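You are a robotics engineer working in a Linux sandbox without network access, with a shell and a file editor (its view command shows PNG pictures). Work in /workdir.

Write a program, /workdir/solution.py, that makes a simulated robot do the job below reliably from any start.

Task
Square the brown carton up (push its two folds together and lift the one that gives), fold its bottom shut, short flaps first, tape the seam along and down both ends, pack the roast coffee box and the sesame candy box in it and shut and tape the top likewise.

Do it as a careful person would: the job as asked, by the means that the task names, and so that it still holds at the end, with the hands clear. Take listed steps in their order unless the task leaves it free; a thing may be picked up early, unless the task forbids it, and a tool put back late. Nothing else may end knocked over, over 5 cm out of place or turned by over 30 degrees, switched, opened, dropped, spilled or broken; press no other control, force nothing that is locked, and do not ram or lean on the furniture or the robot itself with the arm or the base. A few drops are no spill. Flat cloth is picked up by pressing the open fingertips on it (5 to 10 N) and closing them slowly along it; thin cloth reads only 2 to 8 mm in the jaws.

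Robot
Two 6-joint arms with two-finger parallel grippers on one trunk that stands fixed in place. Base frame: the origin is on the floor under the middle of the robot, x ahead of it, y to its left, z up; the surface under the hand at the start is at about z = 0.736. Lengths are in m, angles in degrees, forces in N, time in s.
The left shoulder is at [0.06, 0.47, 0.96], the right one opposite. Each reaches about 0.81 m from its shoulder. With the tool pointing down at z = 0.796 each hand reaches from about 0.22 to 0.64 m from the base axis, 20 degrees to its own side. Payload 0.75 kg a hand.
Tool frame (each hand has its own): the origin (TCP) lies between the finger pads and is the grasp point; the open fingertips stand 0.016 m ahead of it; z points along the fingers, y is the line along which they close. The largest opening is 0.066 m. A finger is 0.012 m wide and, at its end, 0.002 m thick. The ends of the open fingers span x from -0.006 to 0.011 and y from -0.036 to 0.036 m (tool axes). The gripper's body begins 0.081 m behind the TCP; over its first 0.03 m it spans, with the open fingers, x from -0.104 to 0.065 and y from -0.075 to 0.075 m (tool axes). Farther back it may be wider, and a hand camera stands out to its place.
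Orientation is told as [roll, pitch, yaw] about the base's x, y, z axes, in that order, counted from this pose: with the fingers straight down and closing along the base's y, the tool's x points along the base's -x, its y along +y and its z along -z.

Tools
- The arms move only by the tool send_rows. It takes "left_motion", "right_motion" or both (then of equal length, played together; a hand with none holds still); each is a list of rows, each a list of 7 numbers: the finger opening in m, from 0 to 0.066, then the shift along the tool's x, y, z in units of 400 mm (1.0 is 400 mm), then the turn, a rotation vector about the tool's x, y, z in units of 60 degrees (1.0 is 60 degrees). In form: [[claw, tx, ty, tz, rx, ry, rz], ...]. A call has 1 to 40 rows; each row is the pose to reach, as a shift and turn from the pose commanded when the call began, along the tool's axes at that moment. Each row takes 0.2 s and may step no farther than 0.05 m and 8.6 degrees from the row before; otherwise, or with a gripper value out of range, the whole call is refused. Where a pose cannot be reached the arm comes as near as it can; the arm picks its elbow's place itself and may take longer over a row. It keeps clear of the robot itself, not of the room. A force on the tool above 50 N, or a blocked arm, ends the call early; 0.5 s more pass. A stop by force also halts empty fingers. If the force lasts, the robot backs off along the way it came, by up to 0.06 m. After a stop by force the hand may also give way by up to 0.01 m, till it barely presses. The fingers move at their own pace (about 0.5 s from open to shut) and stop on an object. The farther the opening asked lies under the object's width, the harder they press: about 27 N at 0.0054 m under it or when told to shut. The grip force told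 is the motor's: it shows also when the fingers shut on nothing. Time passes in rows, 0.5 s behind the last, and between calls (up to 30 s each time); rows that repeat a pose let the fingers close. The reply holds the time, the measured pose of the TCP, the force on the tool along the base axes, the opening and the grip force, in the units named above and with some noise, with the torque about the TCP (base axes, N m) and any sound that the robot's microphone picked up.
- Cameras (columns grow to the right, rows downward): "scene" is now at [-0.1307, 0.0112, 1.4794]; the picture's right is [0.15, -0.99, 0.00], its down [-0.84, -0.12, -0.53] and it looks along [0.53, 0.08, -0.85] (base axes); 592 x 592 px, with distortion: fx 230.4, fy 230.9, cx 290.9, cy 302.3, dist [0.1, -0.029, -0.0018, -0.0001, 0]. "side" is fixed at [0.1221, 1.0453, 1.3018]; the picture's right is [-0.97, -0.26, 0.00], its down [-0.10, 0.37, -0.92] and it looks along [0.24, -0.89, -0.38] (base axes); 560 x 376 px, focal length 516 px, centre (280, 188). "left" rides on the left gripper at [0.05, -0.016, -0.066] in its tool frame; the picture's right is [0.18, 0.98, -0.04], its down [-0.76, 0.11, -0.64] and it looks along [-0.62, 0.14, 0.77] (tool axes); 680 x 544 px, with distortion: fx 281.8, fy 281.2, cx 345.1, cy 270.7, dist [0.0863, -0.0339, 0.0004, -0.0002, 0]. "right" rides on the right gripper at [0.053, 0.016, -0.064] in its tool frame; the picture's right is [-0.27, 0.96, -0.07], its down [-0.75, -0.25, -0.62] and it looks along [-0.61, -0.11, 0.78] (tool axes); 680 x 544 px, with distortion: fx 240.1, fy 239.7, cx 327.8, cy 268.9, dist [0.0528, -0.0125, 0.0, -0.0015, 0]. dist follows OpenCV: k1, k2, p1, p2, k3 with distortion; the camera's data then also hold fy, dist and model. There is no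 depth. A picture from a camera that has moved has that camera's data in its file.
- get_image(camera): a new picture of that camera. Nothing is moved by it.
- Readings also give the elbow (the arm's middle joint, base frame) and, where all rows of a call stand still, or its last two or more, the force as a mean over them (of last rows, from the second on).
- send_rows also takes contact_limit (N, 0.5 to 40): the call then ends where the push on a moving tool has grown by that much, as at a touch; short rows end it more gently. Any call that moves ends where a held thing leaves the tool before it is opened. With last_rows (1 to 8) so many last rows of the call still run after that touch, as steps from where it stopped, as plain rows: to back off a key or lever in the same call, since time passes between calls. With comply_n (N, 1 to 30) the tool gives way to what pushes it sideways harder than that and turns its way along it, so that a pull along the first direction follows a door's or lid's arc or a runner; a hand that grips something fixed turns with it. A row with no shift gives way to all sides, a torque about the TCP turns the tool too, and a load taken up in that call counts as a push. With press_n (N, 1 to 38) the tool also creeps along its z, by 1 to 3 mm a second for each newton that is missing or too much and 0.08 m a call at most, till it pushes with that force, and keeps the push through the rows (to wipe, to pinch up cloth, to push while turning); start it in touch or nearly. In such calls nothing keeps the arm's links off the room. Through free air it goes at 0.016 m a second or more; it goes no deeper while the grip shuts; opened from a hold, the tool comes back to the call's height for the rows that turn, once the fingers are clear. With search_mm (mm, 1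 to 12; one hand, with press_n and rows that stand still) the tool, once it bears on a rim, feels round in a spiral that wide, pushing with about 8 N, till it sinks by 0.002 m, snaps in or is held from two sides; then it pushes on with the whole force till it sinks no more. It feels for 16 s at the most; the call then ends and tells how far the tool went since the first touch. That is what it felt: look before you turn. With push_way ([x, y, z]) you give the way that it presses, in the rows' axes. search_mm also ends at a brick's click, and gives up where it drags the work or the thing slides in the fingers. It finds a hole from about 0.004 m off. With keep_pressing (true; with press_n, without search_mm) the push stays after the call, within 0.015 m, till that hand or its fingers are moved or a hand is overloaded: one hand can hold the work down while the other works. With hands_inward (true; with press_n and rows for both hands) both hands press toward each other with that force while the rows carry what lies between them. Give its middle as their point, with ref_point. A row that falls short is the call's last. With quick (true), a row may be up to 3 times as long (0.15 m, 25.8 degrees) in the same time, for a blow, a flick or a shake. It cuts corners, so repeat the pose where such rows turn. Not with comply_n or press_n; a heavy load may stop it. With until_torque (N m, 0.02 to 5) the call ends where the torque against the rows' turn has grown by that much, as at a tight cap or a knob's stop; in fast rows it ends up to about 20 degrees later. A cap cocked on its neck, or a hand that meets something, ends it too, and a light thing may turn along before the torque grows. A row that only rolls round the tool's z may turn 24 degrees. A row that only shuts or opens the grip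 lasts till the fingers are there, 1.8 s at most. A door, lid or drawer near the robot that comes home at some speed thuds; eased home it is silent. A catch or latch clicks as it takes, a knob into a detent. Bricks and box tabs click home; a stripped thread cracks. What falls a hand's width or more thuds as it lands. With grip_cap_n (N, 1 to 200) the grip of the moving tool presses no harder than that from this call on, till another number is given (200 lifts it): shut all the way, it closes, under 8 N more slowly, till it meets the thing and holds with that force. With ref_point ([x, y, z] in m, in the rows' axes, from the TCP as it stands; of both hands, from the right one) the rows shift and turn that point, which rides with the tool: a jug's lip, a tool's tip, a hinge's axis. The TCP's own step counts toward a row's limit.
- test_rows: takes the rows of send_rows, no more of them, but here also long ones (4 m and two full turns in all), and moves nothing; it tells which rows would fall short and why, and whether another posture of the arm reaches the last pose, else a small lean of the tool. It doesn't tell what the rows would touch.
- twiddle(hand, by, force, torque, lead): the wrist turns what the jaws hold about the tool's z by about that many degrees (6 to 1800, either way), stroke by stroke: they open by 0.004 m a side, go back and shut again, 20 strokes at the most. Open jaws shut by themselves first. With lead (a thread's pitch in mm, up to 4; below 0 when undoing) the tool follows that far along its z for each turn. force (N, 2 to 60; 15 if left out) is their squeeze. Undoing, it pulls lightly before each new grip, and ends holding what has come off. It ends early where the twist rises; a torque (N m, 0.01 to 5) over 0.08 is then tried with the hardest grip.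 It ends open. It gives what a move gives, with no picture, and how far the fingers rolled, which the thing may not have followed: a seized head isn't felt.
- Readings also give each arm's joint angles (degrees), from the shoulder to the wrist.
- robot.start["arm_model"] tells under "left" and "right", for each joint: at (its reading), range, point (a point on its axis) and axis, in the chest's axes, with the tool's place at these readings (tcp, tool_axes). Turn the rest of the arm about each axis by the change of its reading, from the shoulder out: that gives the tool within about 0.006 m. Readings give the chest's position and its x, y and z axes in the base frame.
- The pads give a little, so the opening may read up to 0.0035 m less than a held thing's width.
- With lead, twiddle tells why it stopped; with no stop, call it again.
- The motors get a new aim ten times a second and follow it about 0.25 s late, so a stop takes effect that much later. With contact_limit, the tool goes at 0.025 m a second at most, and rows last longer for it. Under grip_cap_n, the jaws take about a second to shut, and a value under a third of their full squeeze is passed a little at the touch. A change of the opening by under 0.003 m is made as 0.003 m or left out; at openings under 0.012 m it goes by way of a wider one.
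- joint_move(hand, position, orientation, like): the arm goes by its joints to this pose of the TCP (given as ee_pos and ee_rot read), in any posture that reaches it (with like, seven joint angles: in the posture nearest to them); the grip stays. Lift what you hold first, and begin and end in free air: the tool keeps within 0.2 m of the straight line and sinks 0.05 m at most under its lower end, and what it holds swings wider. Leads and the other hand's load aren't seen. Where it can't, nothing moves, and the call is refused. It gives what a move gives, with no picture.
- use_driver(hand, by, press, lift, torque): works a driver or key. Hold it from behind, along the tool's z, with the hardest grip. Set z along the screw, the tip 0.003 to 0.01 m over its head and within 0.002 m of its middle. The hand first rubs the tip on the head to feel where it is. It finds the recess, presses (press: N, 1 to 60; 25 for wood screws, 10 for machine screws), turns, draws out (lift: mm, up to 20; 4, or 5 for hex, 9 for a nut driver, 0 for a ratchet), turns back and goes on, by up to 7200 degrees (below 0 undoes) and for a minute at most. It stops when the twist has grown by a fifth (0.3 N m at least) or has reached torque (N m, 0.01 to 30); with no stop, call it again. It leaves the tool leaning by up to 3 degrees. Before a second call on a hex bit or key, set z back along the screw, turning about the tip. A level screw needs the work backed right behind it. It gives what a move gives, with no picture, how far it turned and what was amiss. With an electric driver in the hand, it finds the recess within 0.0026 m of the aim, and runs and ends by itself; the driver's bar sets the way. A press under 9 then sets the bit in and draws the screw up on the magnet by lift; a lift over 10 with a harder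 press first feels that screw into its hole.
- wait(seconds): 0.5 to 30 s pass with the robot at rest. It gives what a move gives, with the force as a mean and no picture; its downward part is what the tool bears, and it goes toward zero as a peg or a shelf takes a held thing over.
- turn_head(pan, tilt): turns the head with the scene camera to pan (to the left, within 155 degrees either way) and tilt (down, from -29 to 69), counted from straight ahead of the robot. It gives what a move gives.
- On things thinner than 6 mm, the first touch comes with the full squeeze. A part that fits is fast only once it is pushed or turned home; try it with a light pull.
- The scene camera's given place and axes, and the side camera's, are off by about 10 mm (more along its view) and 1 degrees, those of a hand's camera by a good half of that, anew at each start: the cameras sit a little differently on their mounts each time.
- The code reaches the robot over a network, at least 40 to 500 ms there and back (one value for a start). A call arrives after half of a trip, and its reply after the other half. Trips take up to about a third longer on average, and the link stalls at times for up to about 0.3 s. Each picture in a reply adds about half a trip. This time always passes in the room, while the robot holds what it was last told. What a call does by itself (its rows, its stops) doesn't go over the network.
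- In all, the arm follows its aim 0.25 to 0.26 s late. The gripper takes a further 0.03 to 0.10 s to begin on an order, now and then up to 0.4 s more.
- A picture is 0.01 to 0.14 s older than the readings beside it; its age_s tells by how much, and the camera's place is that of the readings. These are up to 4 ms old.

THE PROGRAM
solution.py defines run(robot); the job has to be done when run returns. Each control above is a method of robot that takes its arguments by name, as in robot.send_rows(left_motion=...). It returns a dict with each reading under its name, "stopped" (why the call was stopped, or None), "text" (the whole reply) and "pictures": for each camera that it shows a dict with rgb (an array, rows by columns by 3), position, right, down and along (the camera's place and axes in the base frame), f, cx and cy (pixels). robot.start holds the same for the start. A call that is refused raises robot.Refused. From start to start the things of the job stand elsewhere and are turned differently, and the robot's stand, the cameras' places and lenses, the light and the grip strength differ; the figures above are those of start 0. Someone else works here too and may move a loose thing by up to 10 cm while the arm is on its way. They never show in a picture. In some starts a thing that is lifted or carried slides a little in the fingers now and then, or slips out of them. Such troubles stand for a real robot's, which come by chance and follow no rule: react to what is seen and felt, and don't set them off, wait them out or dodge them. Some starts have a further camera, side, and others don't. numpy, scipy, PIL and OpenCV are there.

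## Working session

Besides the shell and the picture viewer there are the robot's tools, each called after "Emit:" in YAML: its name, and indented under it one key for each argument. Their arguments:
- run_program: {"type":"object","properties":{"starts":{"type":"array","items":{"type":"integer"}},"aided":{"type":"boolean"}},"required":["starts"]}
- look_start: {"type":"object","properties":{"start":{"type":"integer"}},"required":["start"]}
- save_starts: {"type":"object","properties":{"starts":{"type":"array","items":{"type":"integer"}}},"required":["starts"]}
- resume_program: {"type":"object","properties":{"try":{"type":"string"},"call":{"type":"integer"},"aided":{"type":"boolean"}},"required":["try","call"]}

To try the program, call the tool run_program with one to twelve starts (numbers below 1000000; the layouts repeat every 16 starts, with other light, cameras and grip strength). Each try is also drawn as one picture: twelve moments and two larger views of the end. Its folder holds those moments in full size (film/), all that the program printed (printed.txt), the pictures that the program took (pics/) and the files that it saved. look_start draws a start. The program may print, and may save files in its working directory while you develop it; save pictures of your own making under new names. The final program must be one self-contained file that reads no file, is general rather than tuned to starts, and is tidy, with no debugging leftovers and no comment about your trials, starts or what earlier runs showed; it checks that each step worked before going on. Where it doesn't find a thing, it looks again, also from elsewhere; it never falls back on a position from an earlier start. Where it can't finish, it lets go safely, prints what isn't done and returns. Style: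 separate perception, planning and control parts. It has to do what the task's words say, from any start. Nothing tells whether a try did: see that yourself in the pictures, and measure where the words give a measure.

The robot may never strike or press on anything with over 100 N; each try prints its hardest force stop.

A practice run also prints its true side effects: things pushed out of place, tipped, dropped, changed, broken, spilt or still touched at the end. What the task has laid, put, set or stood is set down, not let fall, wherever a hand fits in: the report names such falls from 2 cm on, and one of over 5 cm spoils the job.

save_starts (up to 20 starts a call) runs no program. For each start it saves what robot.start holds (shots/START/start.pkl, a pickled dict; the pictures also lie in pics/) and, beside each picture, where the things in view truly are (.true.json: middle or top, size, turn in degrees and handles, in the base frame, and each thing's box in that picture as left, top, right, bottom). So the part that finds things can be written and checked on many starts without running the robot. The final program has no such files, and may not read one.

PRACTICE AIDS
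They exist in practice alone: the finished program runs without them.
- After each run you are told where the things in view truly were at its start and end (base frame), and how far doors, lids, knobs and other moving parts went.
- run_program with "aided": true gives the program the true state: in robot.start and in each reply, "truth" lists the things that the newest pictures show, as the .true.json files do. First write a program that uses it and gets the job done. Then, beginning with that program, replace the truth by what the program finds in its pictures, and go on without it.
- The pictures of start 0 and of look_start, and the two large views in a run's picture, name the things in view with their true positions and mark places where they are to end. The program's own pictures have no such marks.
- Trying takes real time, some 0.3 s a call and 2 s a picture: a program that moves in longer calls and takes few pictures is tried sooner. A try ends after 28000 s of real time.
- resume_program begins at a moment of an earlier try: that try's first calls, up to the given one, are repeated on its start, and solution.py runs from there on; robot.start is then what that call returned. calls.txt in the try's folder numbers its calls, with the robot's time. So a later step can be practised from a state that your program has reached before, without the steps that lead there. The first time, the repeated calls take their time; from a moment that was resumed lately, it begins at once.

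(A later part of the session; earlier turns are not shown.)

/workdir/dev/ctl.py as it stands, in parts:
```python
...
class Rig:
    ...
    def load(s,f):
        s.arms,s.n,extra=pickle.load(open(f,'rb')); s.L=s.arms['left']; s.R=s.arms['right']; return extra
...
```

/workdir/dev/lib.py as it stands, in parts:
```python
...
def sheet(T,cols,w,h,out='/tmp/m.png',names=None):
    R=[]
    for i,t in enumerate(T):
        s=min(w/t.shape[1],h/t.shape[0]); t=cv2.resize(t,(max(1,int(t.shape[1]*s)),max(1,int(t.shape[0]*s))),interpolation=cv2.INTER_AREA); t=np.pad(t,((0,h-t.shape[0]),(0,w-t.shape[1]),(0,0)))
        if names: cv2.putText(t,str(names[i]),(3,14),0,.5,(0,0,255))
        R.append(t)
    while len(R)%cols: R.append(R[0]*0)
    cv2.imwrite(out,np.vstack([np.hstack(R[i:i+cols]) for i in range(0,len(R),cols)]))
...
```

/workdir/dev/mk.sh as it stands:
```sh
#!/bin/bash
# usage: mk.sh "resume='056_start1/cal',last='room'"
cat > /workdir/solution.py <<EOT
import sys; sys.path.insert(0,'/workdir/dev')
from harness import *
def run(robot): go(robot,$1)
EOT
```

```bash
cd /workdir; sed -n 580,791p src/h_job.py; sed -n 884,965p src/h_job.py; grep -n -A4 "^def rolling" src/f_poses.py; grep -n "GUN_\|^ROLLER" src/[a-g]*.py; sed -n 1,28p src/h_job.py
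```

```text
    # Taping

    def grip_gun(self, grip):
        """Shuts the right hand on the handle of the lying gun, unless that turns out to have been moved."""
        rig, right, expected = self.rig, self.right, self.gun
        self.travel(right, raised(expected @ grip, 0.1), expected @ grip, grip=OPEN)
        if not close_to(self.see_gun(right), expected, 0.015, 8):
            return False
        tool = self.gun @ grip
        rig.steer(right.to(raised(tool, 0.055), grip=0.05), most=2, speed=0.08)
        rig.reach_down(right, tool)
        rig.move(right.to(grip=0), hold=4)
        require(0.016 < right.gap < 0.028, "the fingers missed the tape gun")
        return True

    def release_gun(self, base):
        rig, right = self.rig, self.right
        self.gun, self.gun_grip, right.cargo = base, None, right.NOTHING
        right.ease()
        rig.move(right.to(), hold=1)
        rig.move(right.to(grip=0.05), hold=2)
        rig.move(right.to(raised(right.aim, 0.08)))

    def drag_gun(self, goal):
        """Draws a gun whose handle is out of reach toward a goal, with the fingertips pressed on its hub."""
        rig, right, way = self.rig, self.right, (goal - self.gun)[:3, 3]
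        above, down = (on_gun(right.model, self.gun, height) for height in (0.04, 0))
        stroke = shift(*way * min(1, 0.1 / (norm(way) + 1e-9)))
        self.travel(right, above, down, stroke @ down, grip=0)
        rig.steer(right.to(above, down), most=2)
        rig.move(right.to(push=-14 * Z))
        rig.steer(right.to(stroke @ down), speed=0.04, again=1)
        right.ease()
        rig.move(right.to(right.pose, push=0))
        rig.move(right.to(raised(right.aim, 0.08)))
        self.gun = stroke @ self.gun

    def slide_gun(self, goal):
        """Slides the lying gun toward a goal, and tells by what change of its pose that would be undone."""
        right, start, others = self.right, self.gun, self.things("tape gun")
        stroke = gun_stroke(right.model, lambda spheres: self.room.clearances(spheres, others), start, goal)
        if stroke is None:
            self.drag_gun(goal)
            return inverse(self.gun) @ start
        grip, end = stroke
        if not self.grip_gun(grip):
            return np.eye(4)
        self.rig.steer(right.to(raised(end, 0.001) @ grip), most=4, again=1)
        self.release_gun(end)
        return inverse(end) @ start

    def lift_gun(self):
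        """Picks the gun up; where it lies awkwardly for the grip that it is worked with, it is slid a little first."""
        self.see_gun()
        for _ in range(5):
            place = next(gun_places(self.right.model, self.gun, GUN_GRIP, 7), None)
            require(place is not None, "the tape gun is out of reach")
            if not close_to(place, self.gun, 0.001, 1):
                place = next(gun_places(self.right.model, self.gun, GUN_GRIP, 15), place)
                self.gun_way_back = self.slide_gun(place) @ self.gun_way_back
            elif self.grip_gun(GUN_GRIP):
                self.gun_home, self.gun = self.gun, None
                self.hold_gun(GUN_GRIP)
                self.rig.move(self.right.to(raised(self.right.aim, 0.06)), speed=0.04)
                return self.hold_gun(about_hold(turn_y(-4)) @ GUN_GRIP)
        raise Failure("the tape gun does not stay in its place")

    def bring_gun(self):
        """Brings the gun upright to the carton's far end."""
        rim = self.see_carton(self.carton, SHUT_SPREAD).rim
        way = (rolling(rim @ shift(y=-0.13), 0.14, 0.02, 0), rolling(rim, 0.14, -TAIL, 0),
               rolling(rim, 0, 0, 0), rolling(rim, -0.126, -TAIL, 58))
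        self.travel(self.right, *(gun @ self.gun_grip for gun in way))
        self.see_held_gun()

    def hold_gun(self, grip):
        self.gun_grip = grip
        self.right.cargo = Cargo(filling_spheres(gun_bulk(np.eye(4)), grip), grip[2, :3], GUN_WEIGHT,
                                 apply(inverse(grip), GUN_MIDDLE), apply(inverse(grip), ROLLER))

    def see_held_gun(self):
        base = find_held_gun(self.sight.look(self.right), self.right.pose @ inverse(self.gun_grip))
        require(base is not None, "the tape gun does not sit in the hand")
        self.hold_gun(inverse(base) @ self.right.pose)

    def return_gun(self):
        right, places = self.right, (self.gun_home @ about_hold(turn_z(turn)) for turn in (0, 5, -5, 10, -10))
        tools = ([raised(place @ self.gun_grip, height) for height in (0.05, 0.015, 0)] for place in places)
        way = next((way for way in tools if best_path(right.model, way, PARKED)), None)
        require(way, "the tape gun's place is out of reach")
        self.travel(right, *way)
        self.rig.steer(right.to(*way[1:]), most=3, speed=0.04)
        self.release_gun(way[-1] @ inverse(self.gun_grip))
        self.gun_home = None

    def restore_gun(self):
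        """Sees to it that the gun lies where it is due: it is laid down there or, if it lies elsewhere, slid there."""
        if self.gun_grip is not None:
            self.return_gun()
        for _ in range(7):
            if self.gun_home is None or close_to(self.see_gun(), self.gun_home, 0.018, 8):
                self.gun_home = None
                return
            self.slide_gun(self.gun_home)
            self.park(self.right)
        raise Failure("the tape gun is not back in its place")

    def lay_strip(self):
        """Lays one strip up the far end, along the seam and down the near end, and cuts it."""
        rig, left, right, rim = self.rig, self.left, self.right, self.carton.rim
        far, wall = rim[:3, 0], END + ROLLER_RADIUS

        def tool(along, height, tilt=0):
            return rolling(rim, along, height, tilt) @ self.gun_grip

        def roll(along, height, tilt, push):
            rig.move(right.to(tool(along, height, tilt), push=push), speed=0.035)

        def roller():
            return apply(inverse(rim) @ right.pose, right.cargo.nose)

        rig.steer(right.to(shift(*-0.08 * rim[:3, 1]) @ tool(0.145, -0.02), tool(0.14, -TAIL)), most=2, speed=0.08)
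        rig.listen()
        roll(wall, -TAIL, 0, 0)
        for force in (6, 8, 10):
            roll(wall, -TAIL, 0, -force * far)
            if "rip" in rig.listen():
                break
        else:
            raise Failure("the tape does not take")
        right.ease()
        roll(wall, -0.012, 6, -force * far)
        on_wall = roller()[0]
        for height in np.arange(-0.004, 0.03, 0.003):
            roll(wall - 0.004, height, 6, -force * far)
            if roller()[0] < on_wall - 0.009:
                break
        for height in max(height, roller()[2] - 0.002) + np.arange(0, 0.013, 0.003):
            roll(0.108, height, 6, -5 * far)
            if roller()[0] < on_wall - 0.014:
                break
        else:
            raise Failure("the roller is caught at the carton's edge")
        roll(0.095, ROLLER_RADIUS, 6, -4 * far - 4 * Z)
        roll(0.06, ROLLER_RADIUS, 5, -2 * far - 8 * Z)
        roll(0.02, ROLLER_RADIUS, 5, -2 * far - 12 * Z)
        require("rip" in rig.listen(), "the tape does not unwind")
        rig.move(left.to(push=0))
        rig.move(left.to(raised(left.aim, 0.03)))
        rig.move(left.to(shift(*0.07 * rim[:3, 1]) @ left.aim, beside_seam(rim, 0.025), grip=0))
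        rig.move(left.to(beside_seam(rim, 0.005)), speed=0.06)
        rig.move(left.to(push=-25 * Z))
        for along, tilt in ((-0.03, 25), (-0.08, 45), (-0.105, 58)):
            roll(along, ROLLER_RADIUS, tilt, -6 * Z)
        on_top = roller()[2]
        for along in np.arange(-0.111, -0.14, -0.003):
            roll(along, 0, 58, -6 * Z)
            if roller()[2] < on_top - 0.015:
                break
        roll(-wall, -0.02, 58, 4.5 * far)
        give = np.clip(wall + roller()[0], 0, 0.008)
        roll(give - wall, -0.035, 58, 6 * far)
        rig.listen()
        for tilt in (45, 40, 35, 30):
            roll(give - wall, -0.039, tilt, 4 * far)
            if "snap" in rig.listen():
                break
        else:
            raise Failure("the tape was not cut")
        away = tool(-0.15, 0.01 - TAIL, tilt), shift(*-0.04 * rim[:3, 1]) @ tool(-0.16, 0.04, tilt)
        rig.move(right.to(*away, push=0), speed=0.05)
        rig.move(left.to(push=0))
        rig.move(left.to(backed(left.aim, 0.1)))

    def hold_seam(self):
        """Sets the left hand astride the seam again."""
        self.let_go(self.left)
        rim = self.see_carton(self.carton, SHUT_SPREAD).rim
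        self.travel(self.left, astride_seam(rim, 0.07), astride_seam(rim, 0), grip=OPEN)
        self.rig.steer(self.left.to(astride_seam(rim, 0), push=-8 * Z), most=3)
        self.rig.move(self.left.to(push=-28 * Z))

    def tape(self):
        if not close_to(self.left.aim, astride_seam(self.carton.rim, 0), 0.03, 15):
            self.hold_seam()
        if self.gun_grip is None:
            self.restore_gun()
            self.lift_gun()
        self.bring_gun()
        self.lay_strip()
        try:
            self.attempt(self.restore_gun)
        except Failure:
            self.let_go(self.right)
        self.check_seal()

    def check_seal(self):
        """Looks at the seam and the near end from the head, and at the far end from the right hand."""
        right, rim = self.right, self.see_carton(self.carton, SHUT_SPREAD).rim
        seam = [(along, 0, CARD / 2) for along in np.linspace(-0.1, 0.1, 21)]
        near, far = ([(along, 0, -depth) for depth in np.linspace(0.008, 0.03, 6)] for along in (-END, END))
        view = self.views_of("carton")[0]
        require(taped_share(view, rim, seam) > 0.9, "the seam is not taped all along")
        require(taped_share(view, rim, near) > 0.8, "the near end is not taped")
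        eyes = apply(rim, [(0.23, -0.13, 0.1), (0.21, -0.15, 0.09), (0.19, -0.17, 0.06)])
        require(any(taped_share(view, self.see_carton(self.carton, SHUT_SPREAD, right).rim, far) > 0.8
                    for view in self.peer(right, eyes, apply(rim, far[-1]), -Z)), "the far end is not taped")
        self.park(right)

    # Packing

    def clear_hand(self, arm):
        """Sets down what the hand still holds, or else draws it back from what it touches."""
        arm.ease()
        self.rig.move(arm.to(arm.pose, push=0))
        if arm.holds and arm.cargo.weight:
            self.rig.move(arm.to(raised(arm.aim, 0.03)), speed=0.05)
            if self.held_box is None:
                return self.return_gun()
            box = self.held_box[0]
            places = parking_places(self.room, self.left.model, self.places, box, self.things())
            return self.put_box(arm, [box.base, *places])
        if arm.cargo.weight:
            self.held_box, self.gun_grip, arm.cargo = None, None, arm.NOTHING
        if arm.holds:
            self.rig.move(arm.to(grip=min(OPEN, arm.gap + 0.025)), hold=2)
        self.rig.move(arm.to(backed(arm.aim, 0.07)), speed=0.06, grip_cap_n=FULL_SQUEEZE)

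    def let_go(self, *arms):
        for arm in arms:
            for _ in range(TRIES):
                with suppress(Failure):
                    self.clear_hand(arm)
                if not arm.cargo.weight:
                    break
        for arm in arms:
            with suppress(Failure):
                self.park(arm)

    def attempt(self, step, *arguments):
        """Does a step; where it fails, the hands let go and begin it anew. Flaps that wait for their tape stay held."""
        for left in range(TRIES, 0, -1):
            try:
                return step(*arguments)
            except Failure as failure:
                if left == 1:
                    raise
                print(f"Trying again, because {failure}")
                self.let_go(*([self.right] if step == self.tape else self.rig.arms))
                require(self.held_box is None, "a box could not be set down")

    def steps(self):
        """What has to be done, in its order, with the step that does it and that step's arguments."""
        return {"find the carton": [self.calibrate],
                "find the other things": [self.choose_places],
                "set one box ready": [self.make_room],
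                "set the other box ready": [self.make_room],
                "lay the carton out": [self.lay_out],
                "measure the work place": [self.calibrate_again],
                "open the carton": [self.open_up],
                "stand it up": [self.stand_up],
                "square it": [self.square_up],
                "fold the bottom shut": [self.fold],
                "tape the bottom": [self.tape],
                "turn the carton over": [self.turn_over],
                "spread its top flaps": [lambda: self.splay(self.places.packing)],
                "pack the roast coffee box": [self.pack, "roast coffee box"],
                "pack the sesame candy box": [self.pack, "sesame candy box"],
                "fold the top shut": [self.fold],
                "tape the top": [self.tape],
                "put the tape gun back": [self.tidy_up]}


def run(robot):
    job = Job(robot)
    undone = job.steps()
    try:
        for what, step in job.steps().items():
            job.attempt(*step)
            del undone[what]
    except Exception as trouble:
        print(f"Giving up, because {trouble}. Not done: {'; '.join(undone)}.")
        job.let_go(*job.rig.arms)
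    else:
        print("The carton is packed, shut and taped.")
133:def rolling(rim, along, height, tilt):
134-    """The gun's pose with its roller at a point over the seam; its handle tilts toward the near end."""
135-    return rim @ frame((along, 0, height), -Y, x=sin(tilt) * X - cos(tilt) * Z) @ shift(*-ROLLER)
136-
137-
src/b_shapes.py:16:ROLLER, ROLLER_RADIUS = np.array([0.1405, -0.0515, 0.0315]), 0.0122
src/b_shapes.py:19:GUN_HOLD, GUN_MIDDLE, GUN_WEIGHT = np.array([-0.044, -0.017, 0.022]), np.array([0.005, 0, 0.027]), 4.1
src/b_shapes.py:138:    return shift(*GUN_HOLD) @ change @ shift(*-GUN_HOLD)
src/f_poses.py:11:GUN_GRIP = frame(GUN_HOLD, (sin(42), 0, -cos(42)), x=X)
src/f_poses.py:12:GUN_SLIDING_GRIPS = [frame(GUN_HOLD + (along, 0, 0.006), (sin(lean), 0, -cos(lean)), x=way * X)
src/f_poses.py:181:        lack = DECK_EDGE + 0.018 - apply(place, GUN_HOLD - 0.177 * X)[0]
src/f_poses.py:190:    for share, grip in product((1, 0.6, 0.3), GUN_SLIDING_GRIPS):


# ----------------------------------------------------------------------------
# The job
# ----------------------------------------------------------------------------

SHUT = (90, 90, 90, 90)
GENTLE_SQUEEZE, FULL_SQUEEZE = 11, 200
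TRIES = 4

LYING_SPREAD = (0.02, 0.02, 0, 0, 0, 5, 6, 0, 0, 0, 0)
SUNKEN_SPREAD = (0.03, 0.03, 0, 0, 0, 8, 15, 0, 0, 0, 0)
HANGING_SPREAD = (0.02, 0.02, 0.01, 10, 10, 10, 10, 0, 0, 0, 0)
STANDING_SPREAD = (0.025, 0.025, 0, 0, 0, 10, 8, 3, 3, 3, 3)
OPEN_SPREAD = (0.025, 0.025, 0, 0, 0, 8, 1.5, 3, 3, 8, 6)
SHUT_SPREAD = (0.025, 0.025, 0, 0, 0, 8, 1.5, 0, 0, 0, 0)


def require(condition, complaint):
    if not condition:
        raise Failure(complaint)


def close_to(a, b, distance, angle):
    return norm((a - b)[:3, 3]) < distance and norm(rotation_between(a, b)) < angle


class Workshop:
```

```bash
cd /workdir; cat src/g_control.py; grep -n -A8 "def dev_steps" dev/lib.py
```

```text
# ----------------------------------------------------------------------------
# Control: the soft joints are led ahead by what their load and friction take
# ----------------------------------------------------------------------------

@dataclass
class Move:
    arm: "Arm"
    poses: list
    grip: float
    push: np.ndarray


@dataclass
class Cargo:
    """What a hand carries, in its tool frame: its bulk, its upper side, its weight, and where it presses."""

    spheres: np.ndarray
    top: tuple = (0, 0, 0)
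    weight: float = 0.0
    middle: tuple = (0, 0, 0)
    nose: tuple = (0, 0, 0)


class Arm:
    """What an arm reads, where it is meant to be, and what it has been told so as to get there."""

    GIVE = np.array([0.9, 0.3, 0.3, 1.1, 0.5, 4.0])
    SAG = np.array([0.75, 0.165, 0.2, 0.8, 0.35, 2.5])
    FRICTION = np.array([0.25, 0.06, 0.28, 0.15, 0.1, 0.37])
    LOAD_FRICTION = np.array([0.1, 0.107, 0.11, 0.15, 0.05, 0.0])
    NOTHING = Cargo(np.zeros((0, 4)))
    EMPTY_GAP = 0.0012

    def __init__(self, name, start):
        self.name = name
        self.told = self.model = Kinematics(name, start)
        self.cargo = self.NOTHING
        self.read(start)
        self.grip = min(self.gap, OPEN)
        self.stay()

    def read(self, reply):
        self.q = np.delete(reply[self.name + "_joint angles"], 2)
        self.gap = reply[self.name + "_finger_gap"]

    def stopped(self):
        """After a stop the robot orders about what holds the arm where it is; later rows count from there."""
        order = self.q - self.SAG * self.told.weight_torques(self.q)
        self.sent, self.adrift = self.told.tool(order), True
        return order

    def stay(self):
        self.aim_q, self.order_q = self.q, self.stopped()
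        self.push, self.bias, self.way = np.zeros(3), np.zeros(6), np.zeros(6)

    @property
    def pose(self):
        return self.model.tool(self.q)

    @property
    def aim(self):
        return self.model.tool(self.aim_q)

    @property
    def lag(self):
        return (self.aim - self.pose)[:3, 3]

    @property
    def holds(self):
        return self.grip == 0 and self.gap > self.EMPTY_GAP

    def spheres(self, q):
        links = self.model.links(q)
        carried = np.c_[apply(links[4], self.cargo.spheres[:, :3]), self.cargo.spheres[:, 3]]
        return np.r_[arm_spheres(links, self.grip), carried]

    def to(self, *poses, grip=None, push=None):
        """A move through these poses; the opening and the force to push with stay unless given."""
        return Move(self, list(poses) or [self.aim], self.grip if grip is None else grip,
                    self.push if push is None else push * np.ones(3))

    def lead(self, q, push):
        """Sets the joint angles to order so that the arm comes to rest at q, pushing."""
        jacobian = self.told.jacobian(q)
        self.way = np.clip(self.way + (q - self.aim_q + self.SAG * ((push - self.push) @ jacobian[:3])) / 0.15, -1, 1)
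        axes, weight = self.told.tool(q)[:3, :3], -self.cargo.weight * Z
        torque = np.cross(axes @ self.cargo.middle, weight) - np.cross(axes @ self.cargo.nose, push)
        load = self.told.weight_torques(q) + np.r_[weight - push, torque] @ jacobian
        self.aim_q, self.push = q, push
        self.order_q = q - self.SAG * load + (self.FRICTION + self.LOAD_FRICTION * abs(load)) * self.way + self.bias

    def force_of(self, bias):
        return np.linalg.lstsq(self.told.jacobian(self.q)[:3].T, bias / self.GIVE, rcond=None)[0]

    def insist(self, most):
        """Leads further by what the joints fell short, up to so many newtons."""
        bias = self.bias + 0.8 * (self.aim_q - self.q)
        self.bias = bias * min(1, most / (norm(self.force_of(bias)) + 1e-9))

    def ease(self, keep_force=False):
        self.push = self.push + keep_force * self.force_of(self.bias)
        self.bias = np.zeros(6)


class Rig:
    """Both arms and the cameras."""

    MOST_ROWS = 40

    def __init__(self, robot):
        self.robot = robot
        self.left, self.right = self.arms = [Arm(name, robot.start) for name in HANDS]
        self.heard = ""

    def other(self, arm):
        return self.right if arm is self.left else self.left

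    def call(self, name, **arguments):
        reply = getattr(self.robot, name)(**arguments)
        self.heard += " " + str(reply.get("heard") or "")
        if "left_ee_pos" in reply:
            for arm in self.arms:
                arm.read(reply)
        return reply

    def halt(self, reason, moving):
        """After a stop the arms that moved stay where they are, and the other one takes up its hold again."""
        for arm in self.arms:
            if arm in moving or arm.name + " hand" in reason:
                arm.stay()
        if self.send(self.resumed({})):
            for arm in self.arms:
                arm.stay()
        raise Stopped(reason)

    def listen(self):
        """What has been heard since the last time of asking."""
        heard, self.heard = self.heard, ""
        return heard

    def picture(self, camera):
        return self.call("get_image", camera=camera)["pictures"][camera]

    def wait(self, seconds):
        self.call("wait", seconds=seconds)

    def anchor(self, arm):
        """Gives the arm its order anew as an absolute one, so that later rows count from a known pose."""
        tool = arm.told.tool(arm.order_q)
        with suppress(self.robot.Refused):
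            reply = self.call("joint_move", hand=arm.name, position=tool[:3, 3].tolist(),
                              orientation=told_angles(tool).tolist(), like=np.insert(arm.order_q, 2, 0).tolist())
            arm.sent, arm.adrift = tool, False
            if reply["stopped"]:
                self.halt(reply["stopped"], [arm])

    def send(self, orders, **options):
        """Sends each arm its list of (pose, opening), and tells why the robot stopped, if it did."""
        motions = {}
        for arm, rows in orders.items():
            steps = [(inverse(arm.sent) @ tool, grip) for tool, grip in rows]
            motions[arm.name + "_motion"] = [
                np.r_[grip, step[:3, 3] / 0.4, rotation_between(np.eye(4), step) / 60].tolist() for step, grip in steps]
        try:
            reply = self.call("send_rows", **motions, **options)
        except self.robot.Refused as refusal:
            for arm in orders:
                arm.aim_q = arm.order_q = arm.q
            raise Stopped(str(refusal)) from refusal
        for arm, rows in orders.items():
            arm.sent, arm.grip = rows[-1]
        if "out of reach" in reply["text"] and not reply["stopped"]:
            for arm in orders:
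                arm.stay()
            raise FellShort("a pose was out of reach")
        return reply["stopped"]

    def perform(self, orders, **options):
        """Sends lists of any length. A stop because open or empty fingers came off something is passed over."""
        while any(orders.values()):
            holding = [arm for arm, rows in orders.items() if arm.holds and rows[-1][1] == 0]
            stop = self.send({arm: rows[:self.MOST_ROWS] for arm, rows in orders.items()}, **options)
            parted = re.search(r"row (\d+).*held thing left", stop or "")
            if not stop:
                orders = {arm: rows[self.MOST_ROWS:] for arm, rows in orders.items()}
            elif parted and all(self.other(arm).name + " hand" in stop for arm in holding):
                orders, options = self.resumed({arm: rows[int(parted[1]) - 1:] for arm, rows in orders.items()}), {}
            else:
                self.halt(stop, orders)

    def resumed(self, orders):
        """What is left of stopped orders, with a lead-in from where both hands have come to rest."""
        orders = {arm: orders.get(arm) or [(arm.sent, arm.grip)] for arm in self.arms}
        for arm in self.arms:
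            arm.stopped()
        count = max(steps_between(arm.sent, rows[0][0], 0.03, 6) for arm, rows in orders.items())
        return {arm: [(blend(arm.sent, rows[0][0], step / count), rows[0][1]) for step in range(1, count)]
                + padded(rows, max(map(len, orders.values()))) for arm, rows in orders.items()}

    def play(self, tracks, **options):
        """Leads each arm through its list of (joint angles, opening, push), all of one length."""
        orders = {arm: [] for arm in tracks}
        for points in zip(*tracks.values()):
            starts = [arm.order_q for arm in tracks]
            for arm, (q, _, push) in zip(tracks, points):
                arm.lead(q, push)
            count = max(rows_between(arm.told, start, arm.order_q) for arm, start in zip(tracks, starts))
            for arm, start, (_, grip, _) in zip(tracks, starts, points):
                orders[arm] += [(arm.told.tool(q), grip) for q in np.linspace(start, arm.order_q, count + 1)[1:]]
        self.perform(orders, **options)

    def move(self, *moves, speed=0.1, turn=25, hold=0, **options):
        """Takes the hands together along straight lines; hold adds rows at the end, for the fingers."""
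        legs = max(len(move.poses) for move in moves)
        ways = [padded([move.arm.aim] + move.poses, legs + 1) for move in moves]
        counts = [max(steps_between(way[leg], way[leg + 1], speed * ROW_TIME, turn * ROW_TIME) for way in ways)
                  for leg in range(legs)]
        ramp = max(1, *(int(norm(move.push - move.arm.push) / 3) for move in moves))
        tracks = {}
        for move, way in zip(moves, ways):
            arm = move.arm
            path = follow(arm.model, arm.aim_q, way, counts)
            if path is None:
                raise Failure(f"the {arm.name} hand cannot reach {way[-1][:3, 3].round(2)}")
            tracks[arm] = [(q, move.grip, arm.push + (move.push - arm.push) * min(1, row / ramp))
                           for row, q in enumerate(padded(path, max(len(path), ramp) + hold), 1)]
        self.play(tracks, **options)

    def steer(self, *moves, most=8, again=0, speed=0.05):
        """Like move, but makes up after each pose for what the hands were pushed aside."""
        legs = max(len(move.poses) for move in moves) + again
        for leg in range(legs):
            self.move(*(replace(move, poses=[padded(move.poses, legs)[leg]]) for move in moves), speed=speed)
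            for move in moves:
                move.arm.insist(most)

    def reach_down(self, arm, tool):
        """Takes open fingers round a thing, feeling whether they come down on it."""
        for short in (0.012, 0):
            self.move(arm.to(backed(tool, short)), speed=0.05, contact_limit=35)
            if norm(arm.lag) > 0.009:
                raise Stopped("the fingers came down on something")

    def hoist(self, arm, height):
        """Lifts a load; an arm that is stretched too far to bear it draws it nearer first."""
        homeward = shift(*0.03 * unit((arm.model.shoulder - arm.aim[:3, 3]) * (1, 1, 0)))
        self.move(arm.to(raised(arm.aim, 0.025)), speed=0.05)
        for _ in range(4):
            if arm.lag[2] > 0.009:
                self.move(arm.to(homeward @ arm.aim), speed=0.05)
        self.move(arm.to(raised(arm.aim, height - 0.025)), speed=0.05)

    def swing(self, arm, path, grip=None):
        """Takes one arm through a list of joint angles, with a pause at each so that it cuts no corner."""
        self.play({arm: [(q, arm.grip if grip is None else grip, np.zeros(3)) for q in np.repeat(path, 2, axis=0)]})
        if arm.adrift:
            self.anchor(arm)


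class Sight:
    """Takes pictures and turns them into views, with the cameras where the calibration puts them."""

    def __init__(self, rig):
        self.rig, self.scene_camera = rig, None
        self.whites = {name: [] for name in ("scene", *HANDS)}

    def shot(self, arm=None):
        name = arm.name if arm else "scene"
        picture = self.rig.picture(name)
        camera, q = told_camera(picture), None
        if arm:
            q = arm.told.nearest(camera @ inverse(arm.told.mount), arm.q)
            q = arm.q if q is None else q
            camera = arm.model.camera(q)
        elif self.scene_camera is not None:
            camera = self.scene_camera
        whites = self.whites[name]
        view = View(picture, camera, np.median(whites, axis=0) if len(whites) > 2 else None)
        whites.append(view.white)
        view.hide(np.vstack([arm_spheres(each.model.links(each.q), each.gap) for each in self.rig.arms]))
        return name, q, view

    def look(self, *arms):
        """Views from the head and from these hands."""
        self.rig.wait(0.5)
        return [self.shot(arm)[2] for arm in (None, *arms)]
31:def dev_steps(J): return [(n,(lambda s=s:J.attempt(*s))) for n,s in zip('cal places room1 room lay recal open stand square fold tape turn splay coffee candy fold2 tape2 park'.split(),J.steps().values())]
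32-def recs(r):
33-    f=open(f'/workdir/runs/{r}/rec.pkl','rb')
34-    while True:
35-        try: yield pickle.load(f)
36-        except EOFError: return
37-def state(r): return pickle.load(open(f'/workdir/runs/{r}.pkl','rb'))[0]
```

```bash
cd /workdir; dev/mk.sh "last='tape',watch=['lay_strip']"; cat > /tmp/a.py <<'E'
import sys; sys.path.insert(0,'/workdir/dev')
from lib import *
T=[];N=[]
s=214
for n in (354,390,393,412,427,460):
    f=f'/workdir/runs/112_start{s}/pics/{n:03d}_scene.png'; c=json.load(open(f[:-3]+'json')); d=np.array([.40,-.1,.95])-c['position']
    u,v=(int(c[k]+c['f']*(d@c[a])/(d@c['along'])) for k,a in(('cx','right'),('cy','down'))); k=c['f']/230
    T.append(cv2.imread(f)[v-int(85*k):v+int(85*k),u-int(100*k):u+int(100*k)]); N.append(f'{s}:{n}')
for n in (394,428,461):
    T.append(cv2.imread(f'/workdir/runs/112_start{s}/pics/{n:03d}_right.png')); N.append(str(n))
sheet(T,3,400,330,names=N)
E
python3 /tmp/a.py
```

```text
(no output)
```

View /tmp/m.png

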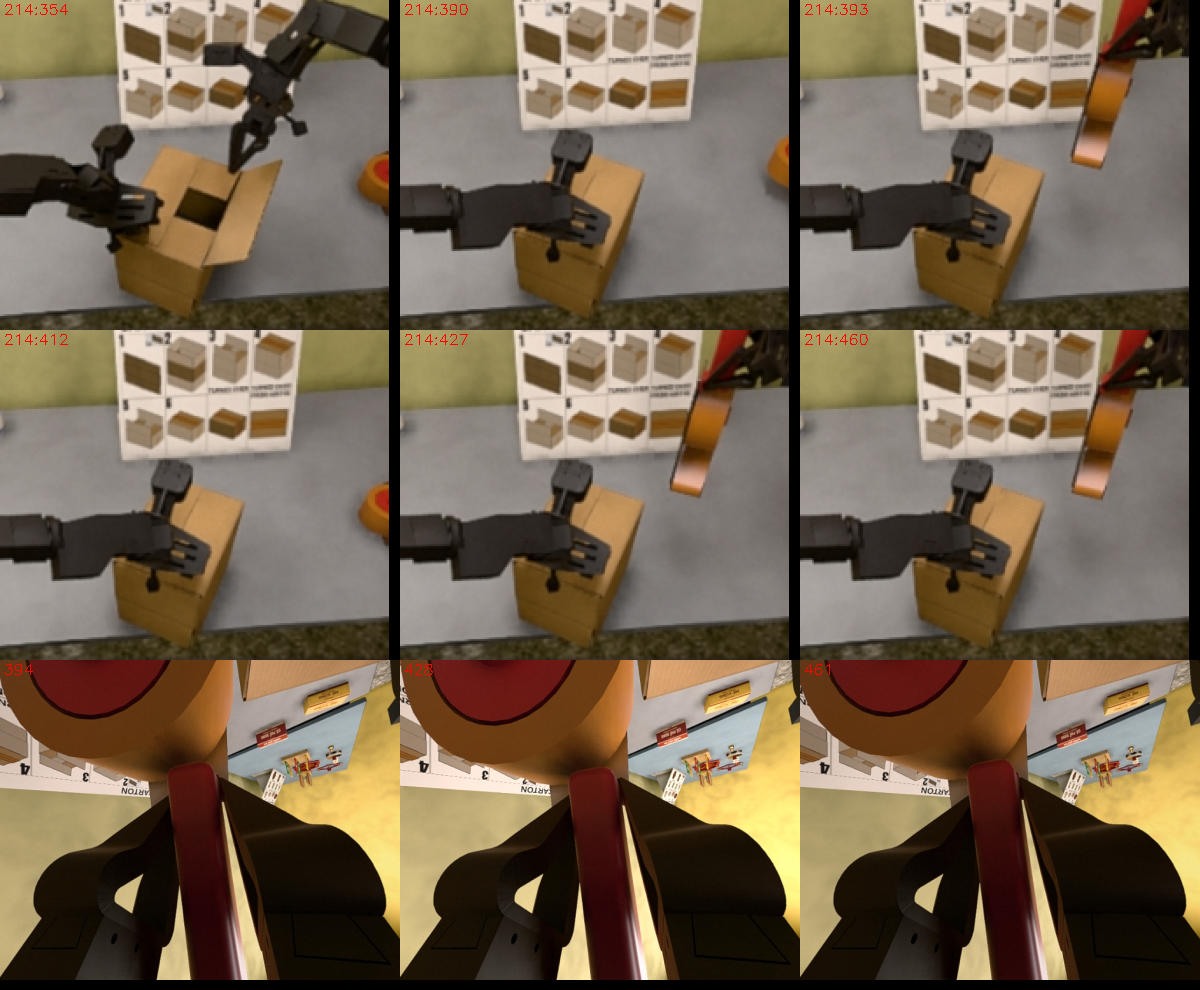

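Emit:
run_program:
  starts: [214]
  aided: true

```text
start 214: the program ran to its end; ended at 744 s after 489 calls; force stops 0; side effects: none; picture: runs/113_start214/film.png
truly, at the start (base frame, m): roast coffee box middle [0.357, 0.103, 0.76], turned 47.0 degrees; brown carton inside top [0.457, -0.152, 0.81], turned -107.0 degrees; sesame candy box middle [0.501, 0.174, 0.751], turned -91.0 degrees; brown carton back bottom flap middle [0.371, -0.282, 0.742], turned to 0.0 degrees (shut 90.0, open 0.0); brown carton front bottom flap middle [0.415, -0.139, 0.733], turned to 0.0 degrees (shut 90.0, open 0.0); brown carton left bottom flap middle [0.429, -0.107, 0.739], turned to 0.0 degrees (shut 90.0, open 0.0); brown carton back wall middle [0.456, -0.309, 0.742], turned to 178.0 degrees (shut 90.0, open 0.0); brown carton left wall middle [0.51, -0.132, 0.739], turned to 2.0 degrees (shut 90.0, open 0.0); brown carton back top flap middle [0.541, -0.335, 0.742], turned to 0.0 degrees (shut 90.0, open 0.0); brown carton front top flap middle [0.585, -0.191, 0.733], turned to 0.0 degrees (shut 90.0, open 0.0); brown carton left top flap middle [0.591, -0.157, 0.739], turned to 0.0 degrees (shut 90.0, open 0.0)
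truly, at the end (base frame, m): brown carton middle [0.352, -0.134, 0.858], turned -24.0 degrees; roast coffee box middle [0.547, 0.45, 0.76], turned 178.0 degrees; brown carton inside top [0.383, -0.064, 0.902], turned -24.0 degrees; sesame candy box middle [0.364, 0.374, 0.751], turned -17.0 degrees; brown carton back bottom flap middle [0.404, -0.031, 0.908], turned to 90.3 degrees (shut 90.0, open 0.0); brown carton left bottom flap middle [0.318, -0.036, 0.904], turned to 90.0 degrees (shut 90.0, open 0.0); brown carton back wall middle [0.419, 0.004, 0.858], turned to 92.1 degrees (shut 90.0, open 0.0); brown carton left wall middle [0.283, -0.019, 0.858], turned to 87.9 degrees (shut 90.0, open 0.0); brown carton front bottom flap middle [0.367, -0.099, 0.908], turned to 90.3 degrees (shut 90.0, open 0.0); brown carton right bottom flap middle [0.453, -0.094, 0.904], turned to 90.0 degrees (shut 90.0, open 0.0); brown carton back top flap middle [0.419, 0.003, 0.769], turned to 1.2 degrees (shut 90.0, open 0.0); brown carton right wall middle [0.488, -0.111, 0.858], turned to 87.9 degrees (shut 90.0, open 0.0); brown carton left top flap middle [0.283, -0.019, 0.773], turned to 0.0 degrees (shut 90.0, open 0.0); brown carton front top flap middle [0.352, -0.134, 0.769], turned to 0.2 degrees (shut 90.0, open 0.0); brown carton right top flap middle [0.488, -0.111, 0.773], turned to -0.0 degrees (shut 90.0, open 0.0); red tape gun middle [0.524, -0.537, 0.76], turned -4.0 degrees
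truly, parts that move: brown carton back bottom flap turns from 90 (shut) to 0 (open) degrees: 0 at the start, -25.6 to 90.7 on the way, 90.3 at the end; brown carton front bottom flap turns from 90 (shut) to 0 (open) degrees: 0 at the start, -83.4 to 90.3 on the way, 90.3 at the end; brown carton left bottom flap turns from 90 (shut) to 0 (open) degrees: 0 at the start, -4.9 to 100.5 on the way, 90 at the end; brown carton back wall turns from 90 (shut) to 0 (open) degrees: 178 at the start, 45 to 178 on the way, 92.1 at the end; brown carton left wall turns from 90 (shut) to 0 (open) degrees: 2 at the start, 2 to 135 on the way, 87.9 at the end; brown carton back top flap turns from 90 (shut) to 0 (open) degrees: 0 at the start, -0.2 to 2.4 on the way, 1.2 at the end; brown carton front top flap turns from 90 (shut) to 0 (open) degrees: 0 at the start, -0.6 to 1 on the way, 0.2 at the end; brown carton left top flap turns from 90 (shut) to 0 (open) degrees: 0 at the start, 0 to 0 on the way, 0 at the end
380 Trying again, because the tape does not take
reached tape 489 743.9
```

```bash
cd /workdir; grep -n -E "see_held_gun|lay_strip|heard|^     |see_carton" runs/113_start214/log.txt | awk -F: '$1>0' | sed -E 's/^[0-9]+://; s/ [a-z]{2,3}=-?[0-9]+//g; s/<tape:[0-9]+//; s/array//' | awk '/see_held_gun/{n++; c=0} n>0 && c++<22' | cut -c1-190
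```

```text
368 see_held_gun [bring_gun:654] in hand [-2 -1  1] [ 1.1 -6.5 -2.9] err [ 9  7 -3] handle [ 1  2 -3] sup [0.48, 0.49] 0.4s
  369 586s [lay_strip:702] r [ 524 -199 1070] lag[ 0 -1  2] F[-7 -3 -7] g21.8 nose[144 -79 -22]
      (([ 352, -131,  853]), -24.0, 90) true[ 134 -101  -16]
  371 588s [lay_strip:702] r [ 551 -126 1048] lag[0 1 0] F[-9 -6 -8] g21.8 nose[141  -1 -43]
      (([ 352, -131,  853]), -24.0, 90) true[129 -24 -37]
  373 590s [roll:697<lay_strip:704] r [ 542 -126 1050] lag[-3  6 -2] F[12  5 -2] g21.8 nose[133  -4 -42]
      (([ 352, -131,  853]), -24.0, 90) true[120 -25 -36]
  375 591s [roll:697<lay_strip:706] r [ 535 -118 1049] lag[ 3 -1 -1] F[ 9 -1 -4] g22.9 nose[121   0 -42]
      (([ 352, -131,  853]), -24.0, 90) true[120 -23 -39]
  377 592s [roll:697<lay_strip:706] r [ 531 -113 1050] lag[ 7 -6 -1] F[12  0 -4] g23.4 nose[113   2 -41]
      (([ 352, -131,  853]), -24.0, 90) true[120 -20 -40]
  379 593s [roll:697<lay_strip:706] r [ 531 -113 1050] lag[ 8 -6 -1] F[11 -3 -5] g23.5 nose[112   3 -41]
      (([ 351, -132,  853]), -24.0, 90) true[120 -20 -40]
402 see_carton [bring_gun:650] [ 0.388 -0.063  0.855] h-23.9 tilt0 c85 [90 90 90 90] err [0 2 1][ 4 -1  1][ 8 -2  1][ 4 -1  1] | sup [0.97] 0.1s
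406 see_held_gun [bring_gun:654] in hand [-1  0  0] [ 0.2 -2.7 -1.5] err [6 4 0] handle [3 3 1] sup [0.5, 0.5] 0.4s
  407 648s [lay_strip:702] r [ 524 -200 1070] lag[0 0 1] F[-7 -3 -6] g21.8 nose[145 -81 -21]
      (([ 351, -132,  853]), -24.0, 90) true[138 -89 -20]
  409 650s [lay_strip:702] r [ 552 -123 1047] lag[ 0 -2  1] F[-9 -5 -7] g21.8 nose[139   1 -44]
      (([ 351, -132,  853]), -24.0, 90) true[134  -9 -43]
  411 652s [roll:697<lay_strip:704] r [ 539 -121 1046] lag[0 2 2] F[10  3 -2] g21.8 nose[128  -3 -45]
      (([ 351, -132,  853]), -24.0, 90) true[120 -13 -44]
  heard 413 rip
  413 653s [roll:697<lay_strip:706] r [ 536 -118 1047] lag[ 3 -1  1] F[13  2 -4] g22.4 nose[120   0 -43]
      (([ 351, -132,  853]), -24.0, 90) true[120 -10 -45]
  heard 415 rip
  415 655s [roll:697<lay_strip:712] r [ 517 -107 1078] lag[ 4 -4  4] F[12  2 -4] g22.4 nose[118   0 -15]
      (([ 351, -132,  853]), -24.0, 90) true[121  -8 -17]
  417 656s [roll:697<lay_strip:715] r [ 516 -106 1088] lag[ 2 -3  1] F[ 5 -2 -9] g22.4 nose[118   1  -5]
      (([ 351, -132,  853]), -24.0, 90) true[121  -7  -7]
  419 657s [roll:697<lay_strip:715] r [ 516 -106 1092] lag[ 2 -3  0] F[ 6 -3 -7] g22.4 nose[118   2  -1]
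      (([ 351, -132,  853]), -24.0, 90) true[119  -5  -1]
  heard 421 rip
  421 658s [roll:697<lay_strip:715] r [ 510 -101 1104] lag[ 8 -9 -9] F[ 2 -4 -5] g22.4 nose[110   7  11]
      (([ 351, -132,  853]), -24.0, 90) true[113   0   9]
  423 659s [roll:697<lay_strip:715] r [ 505  -94 1108] lag[ 12 -15  -9] F[ 0 -2 -6] g22.2 nose[102  12  15]
      (([ 351, -132,  853]), -24.0, 90) true[88  7 13]
```

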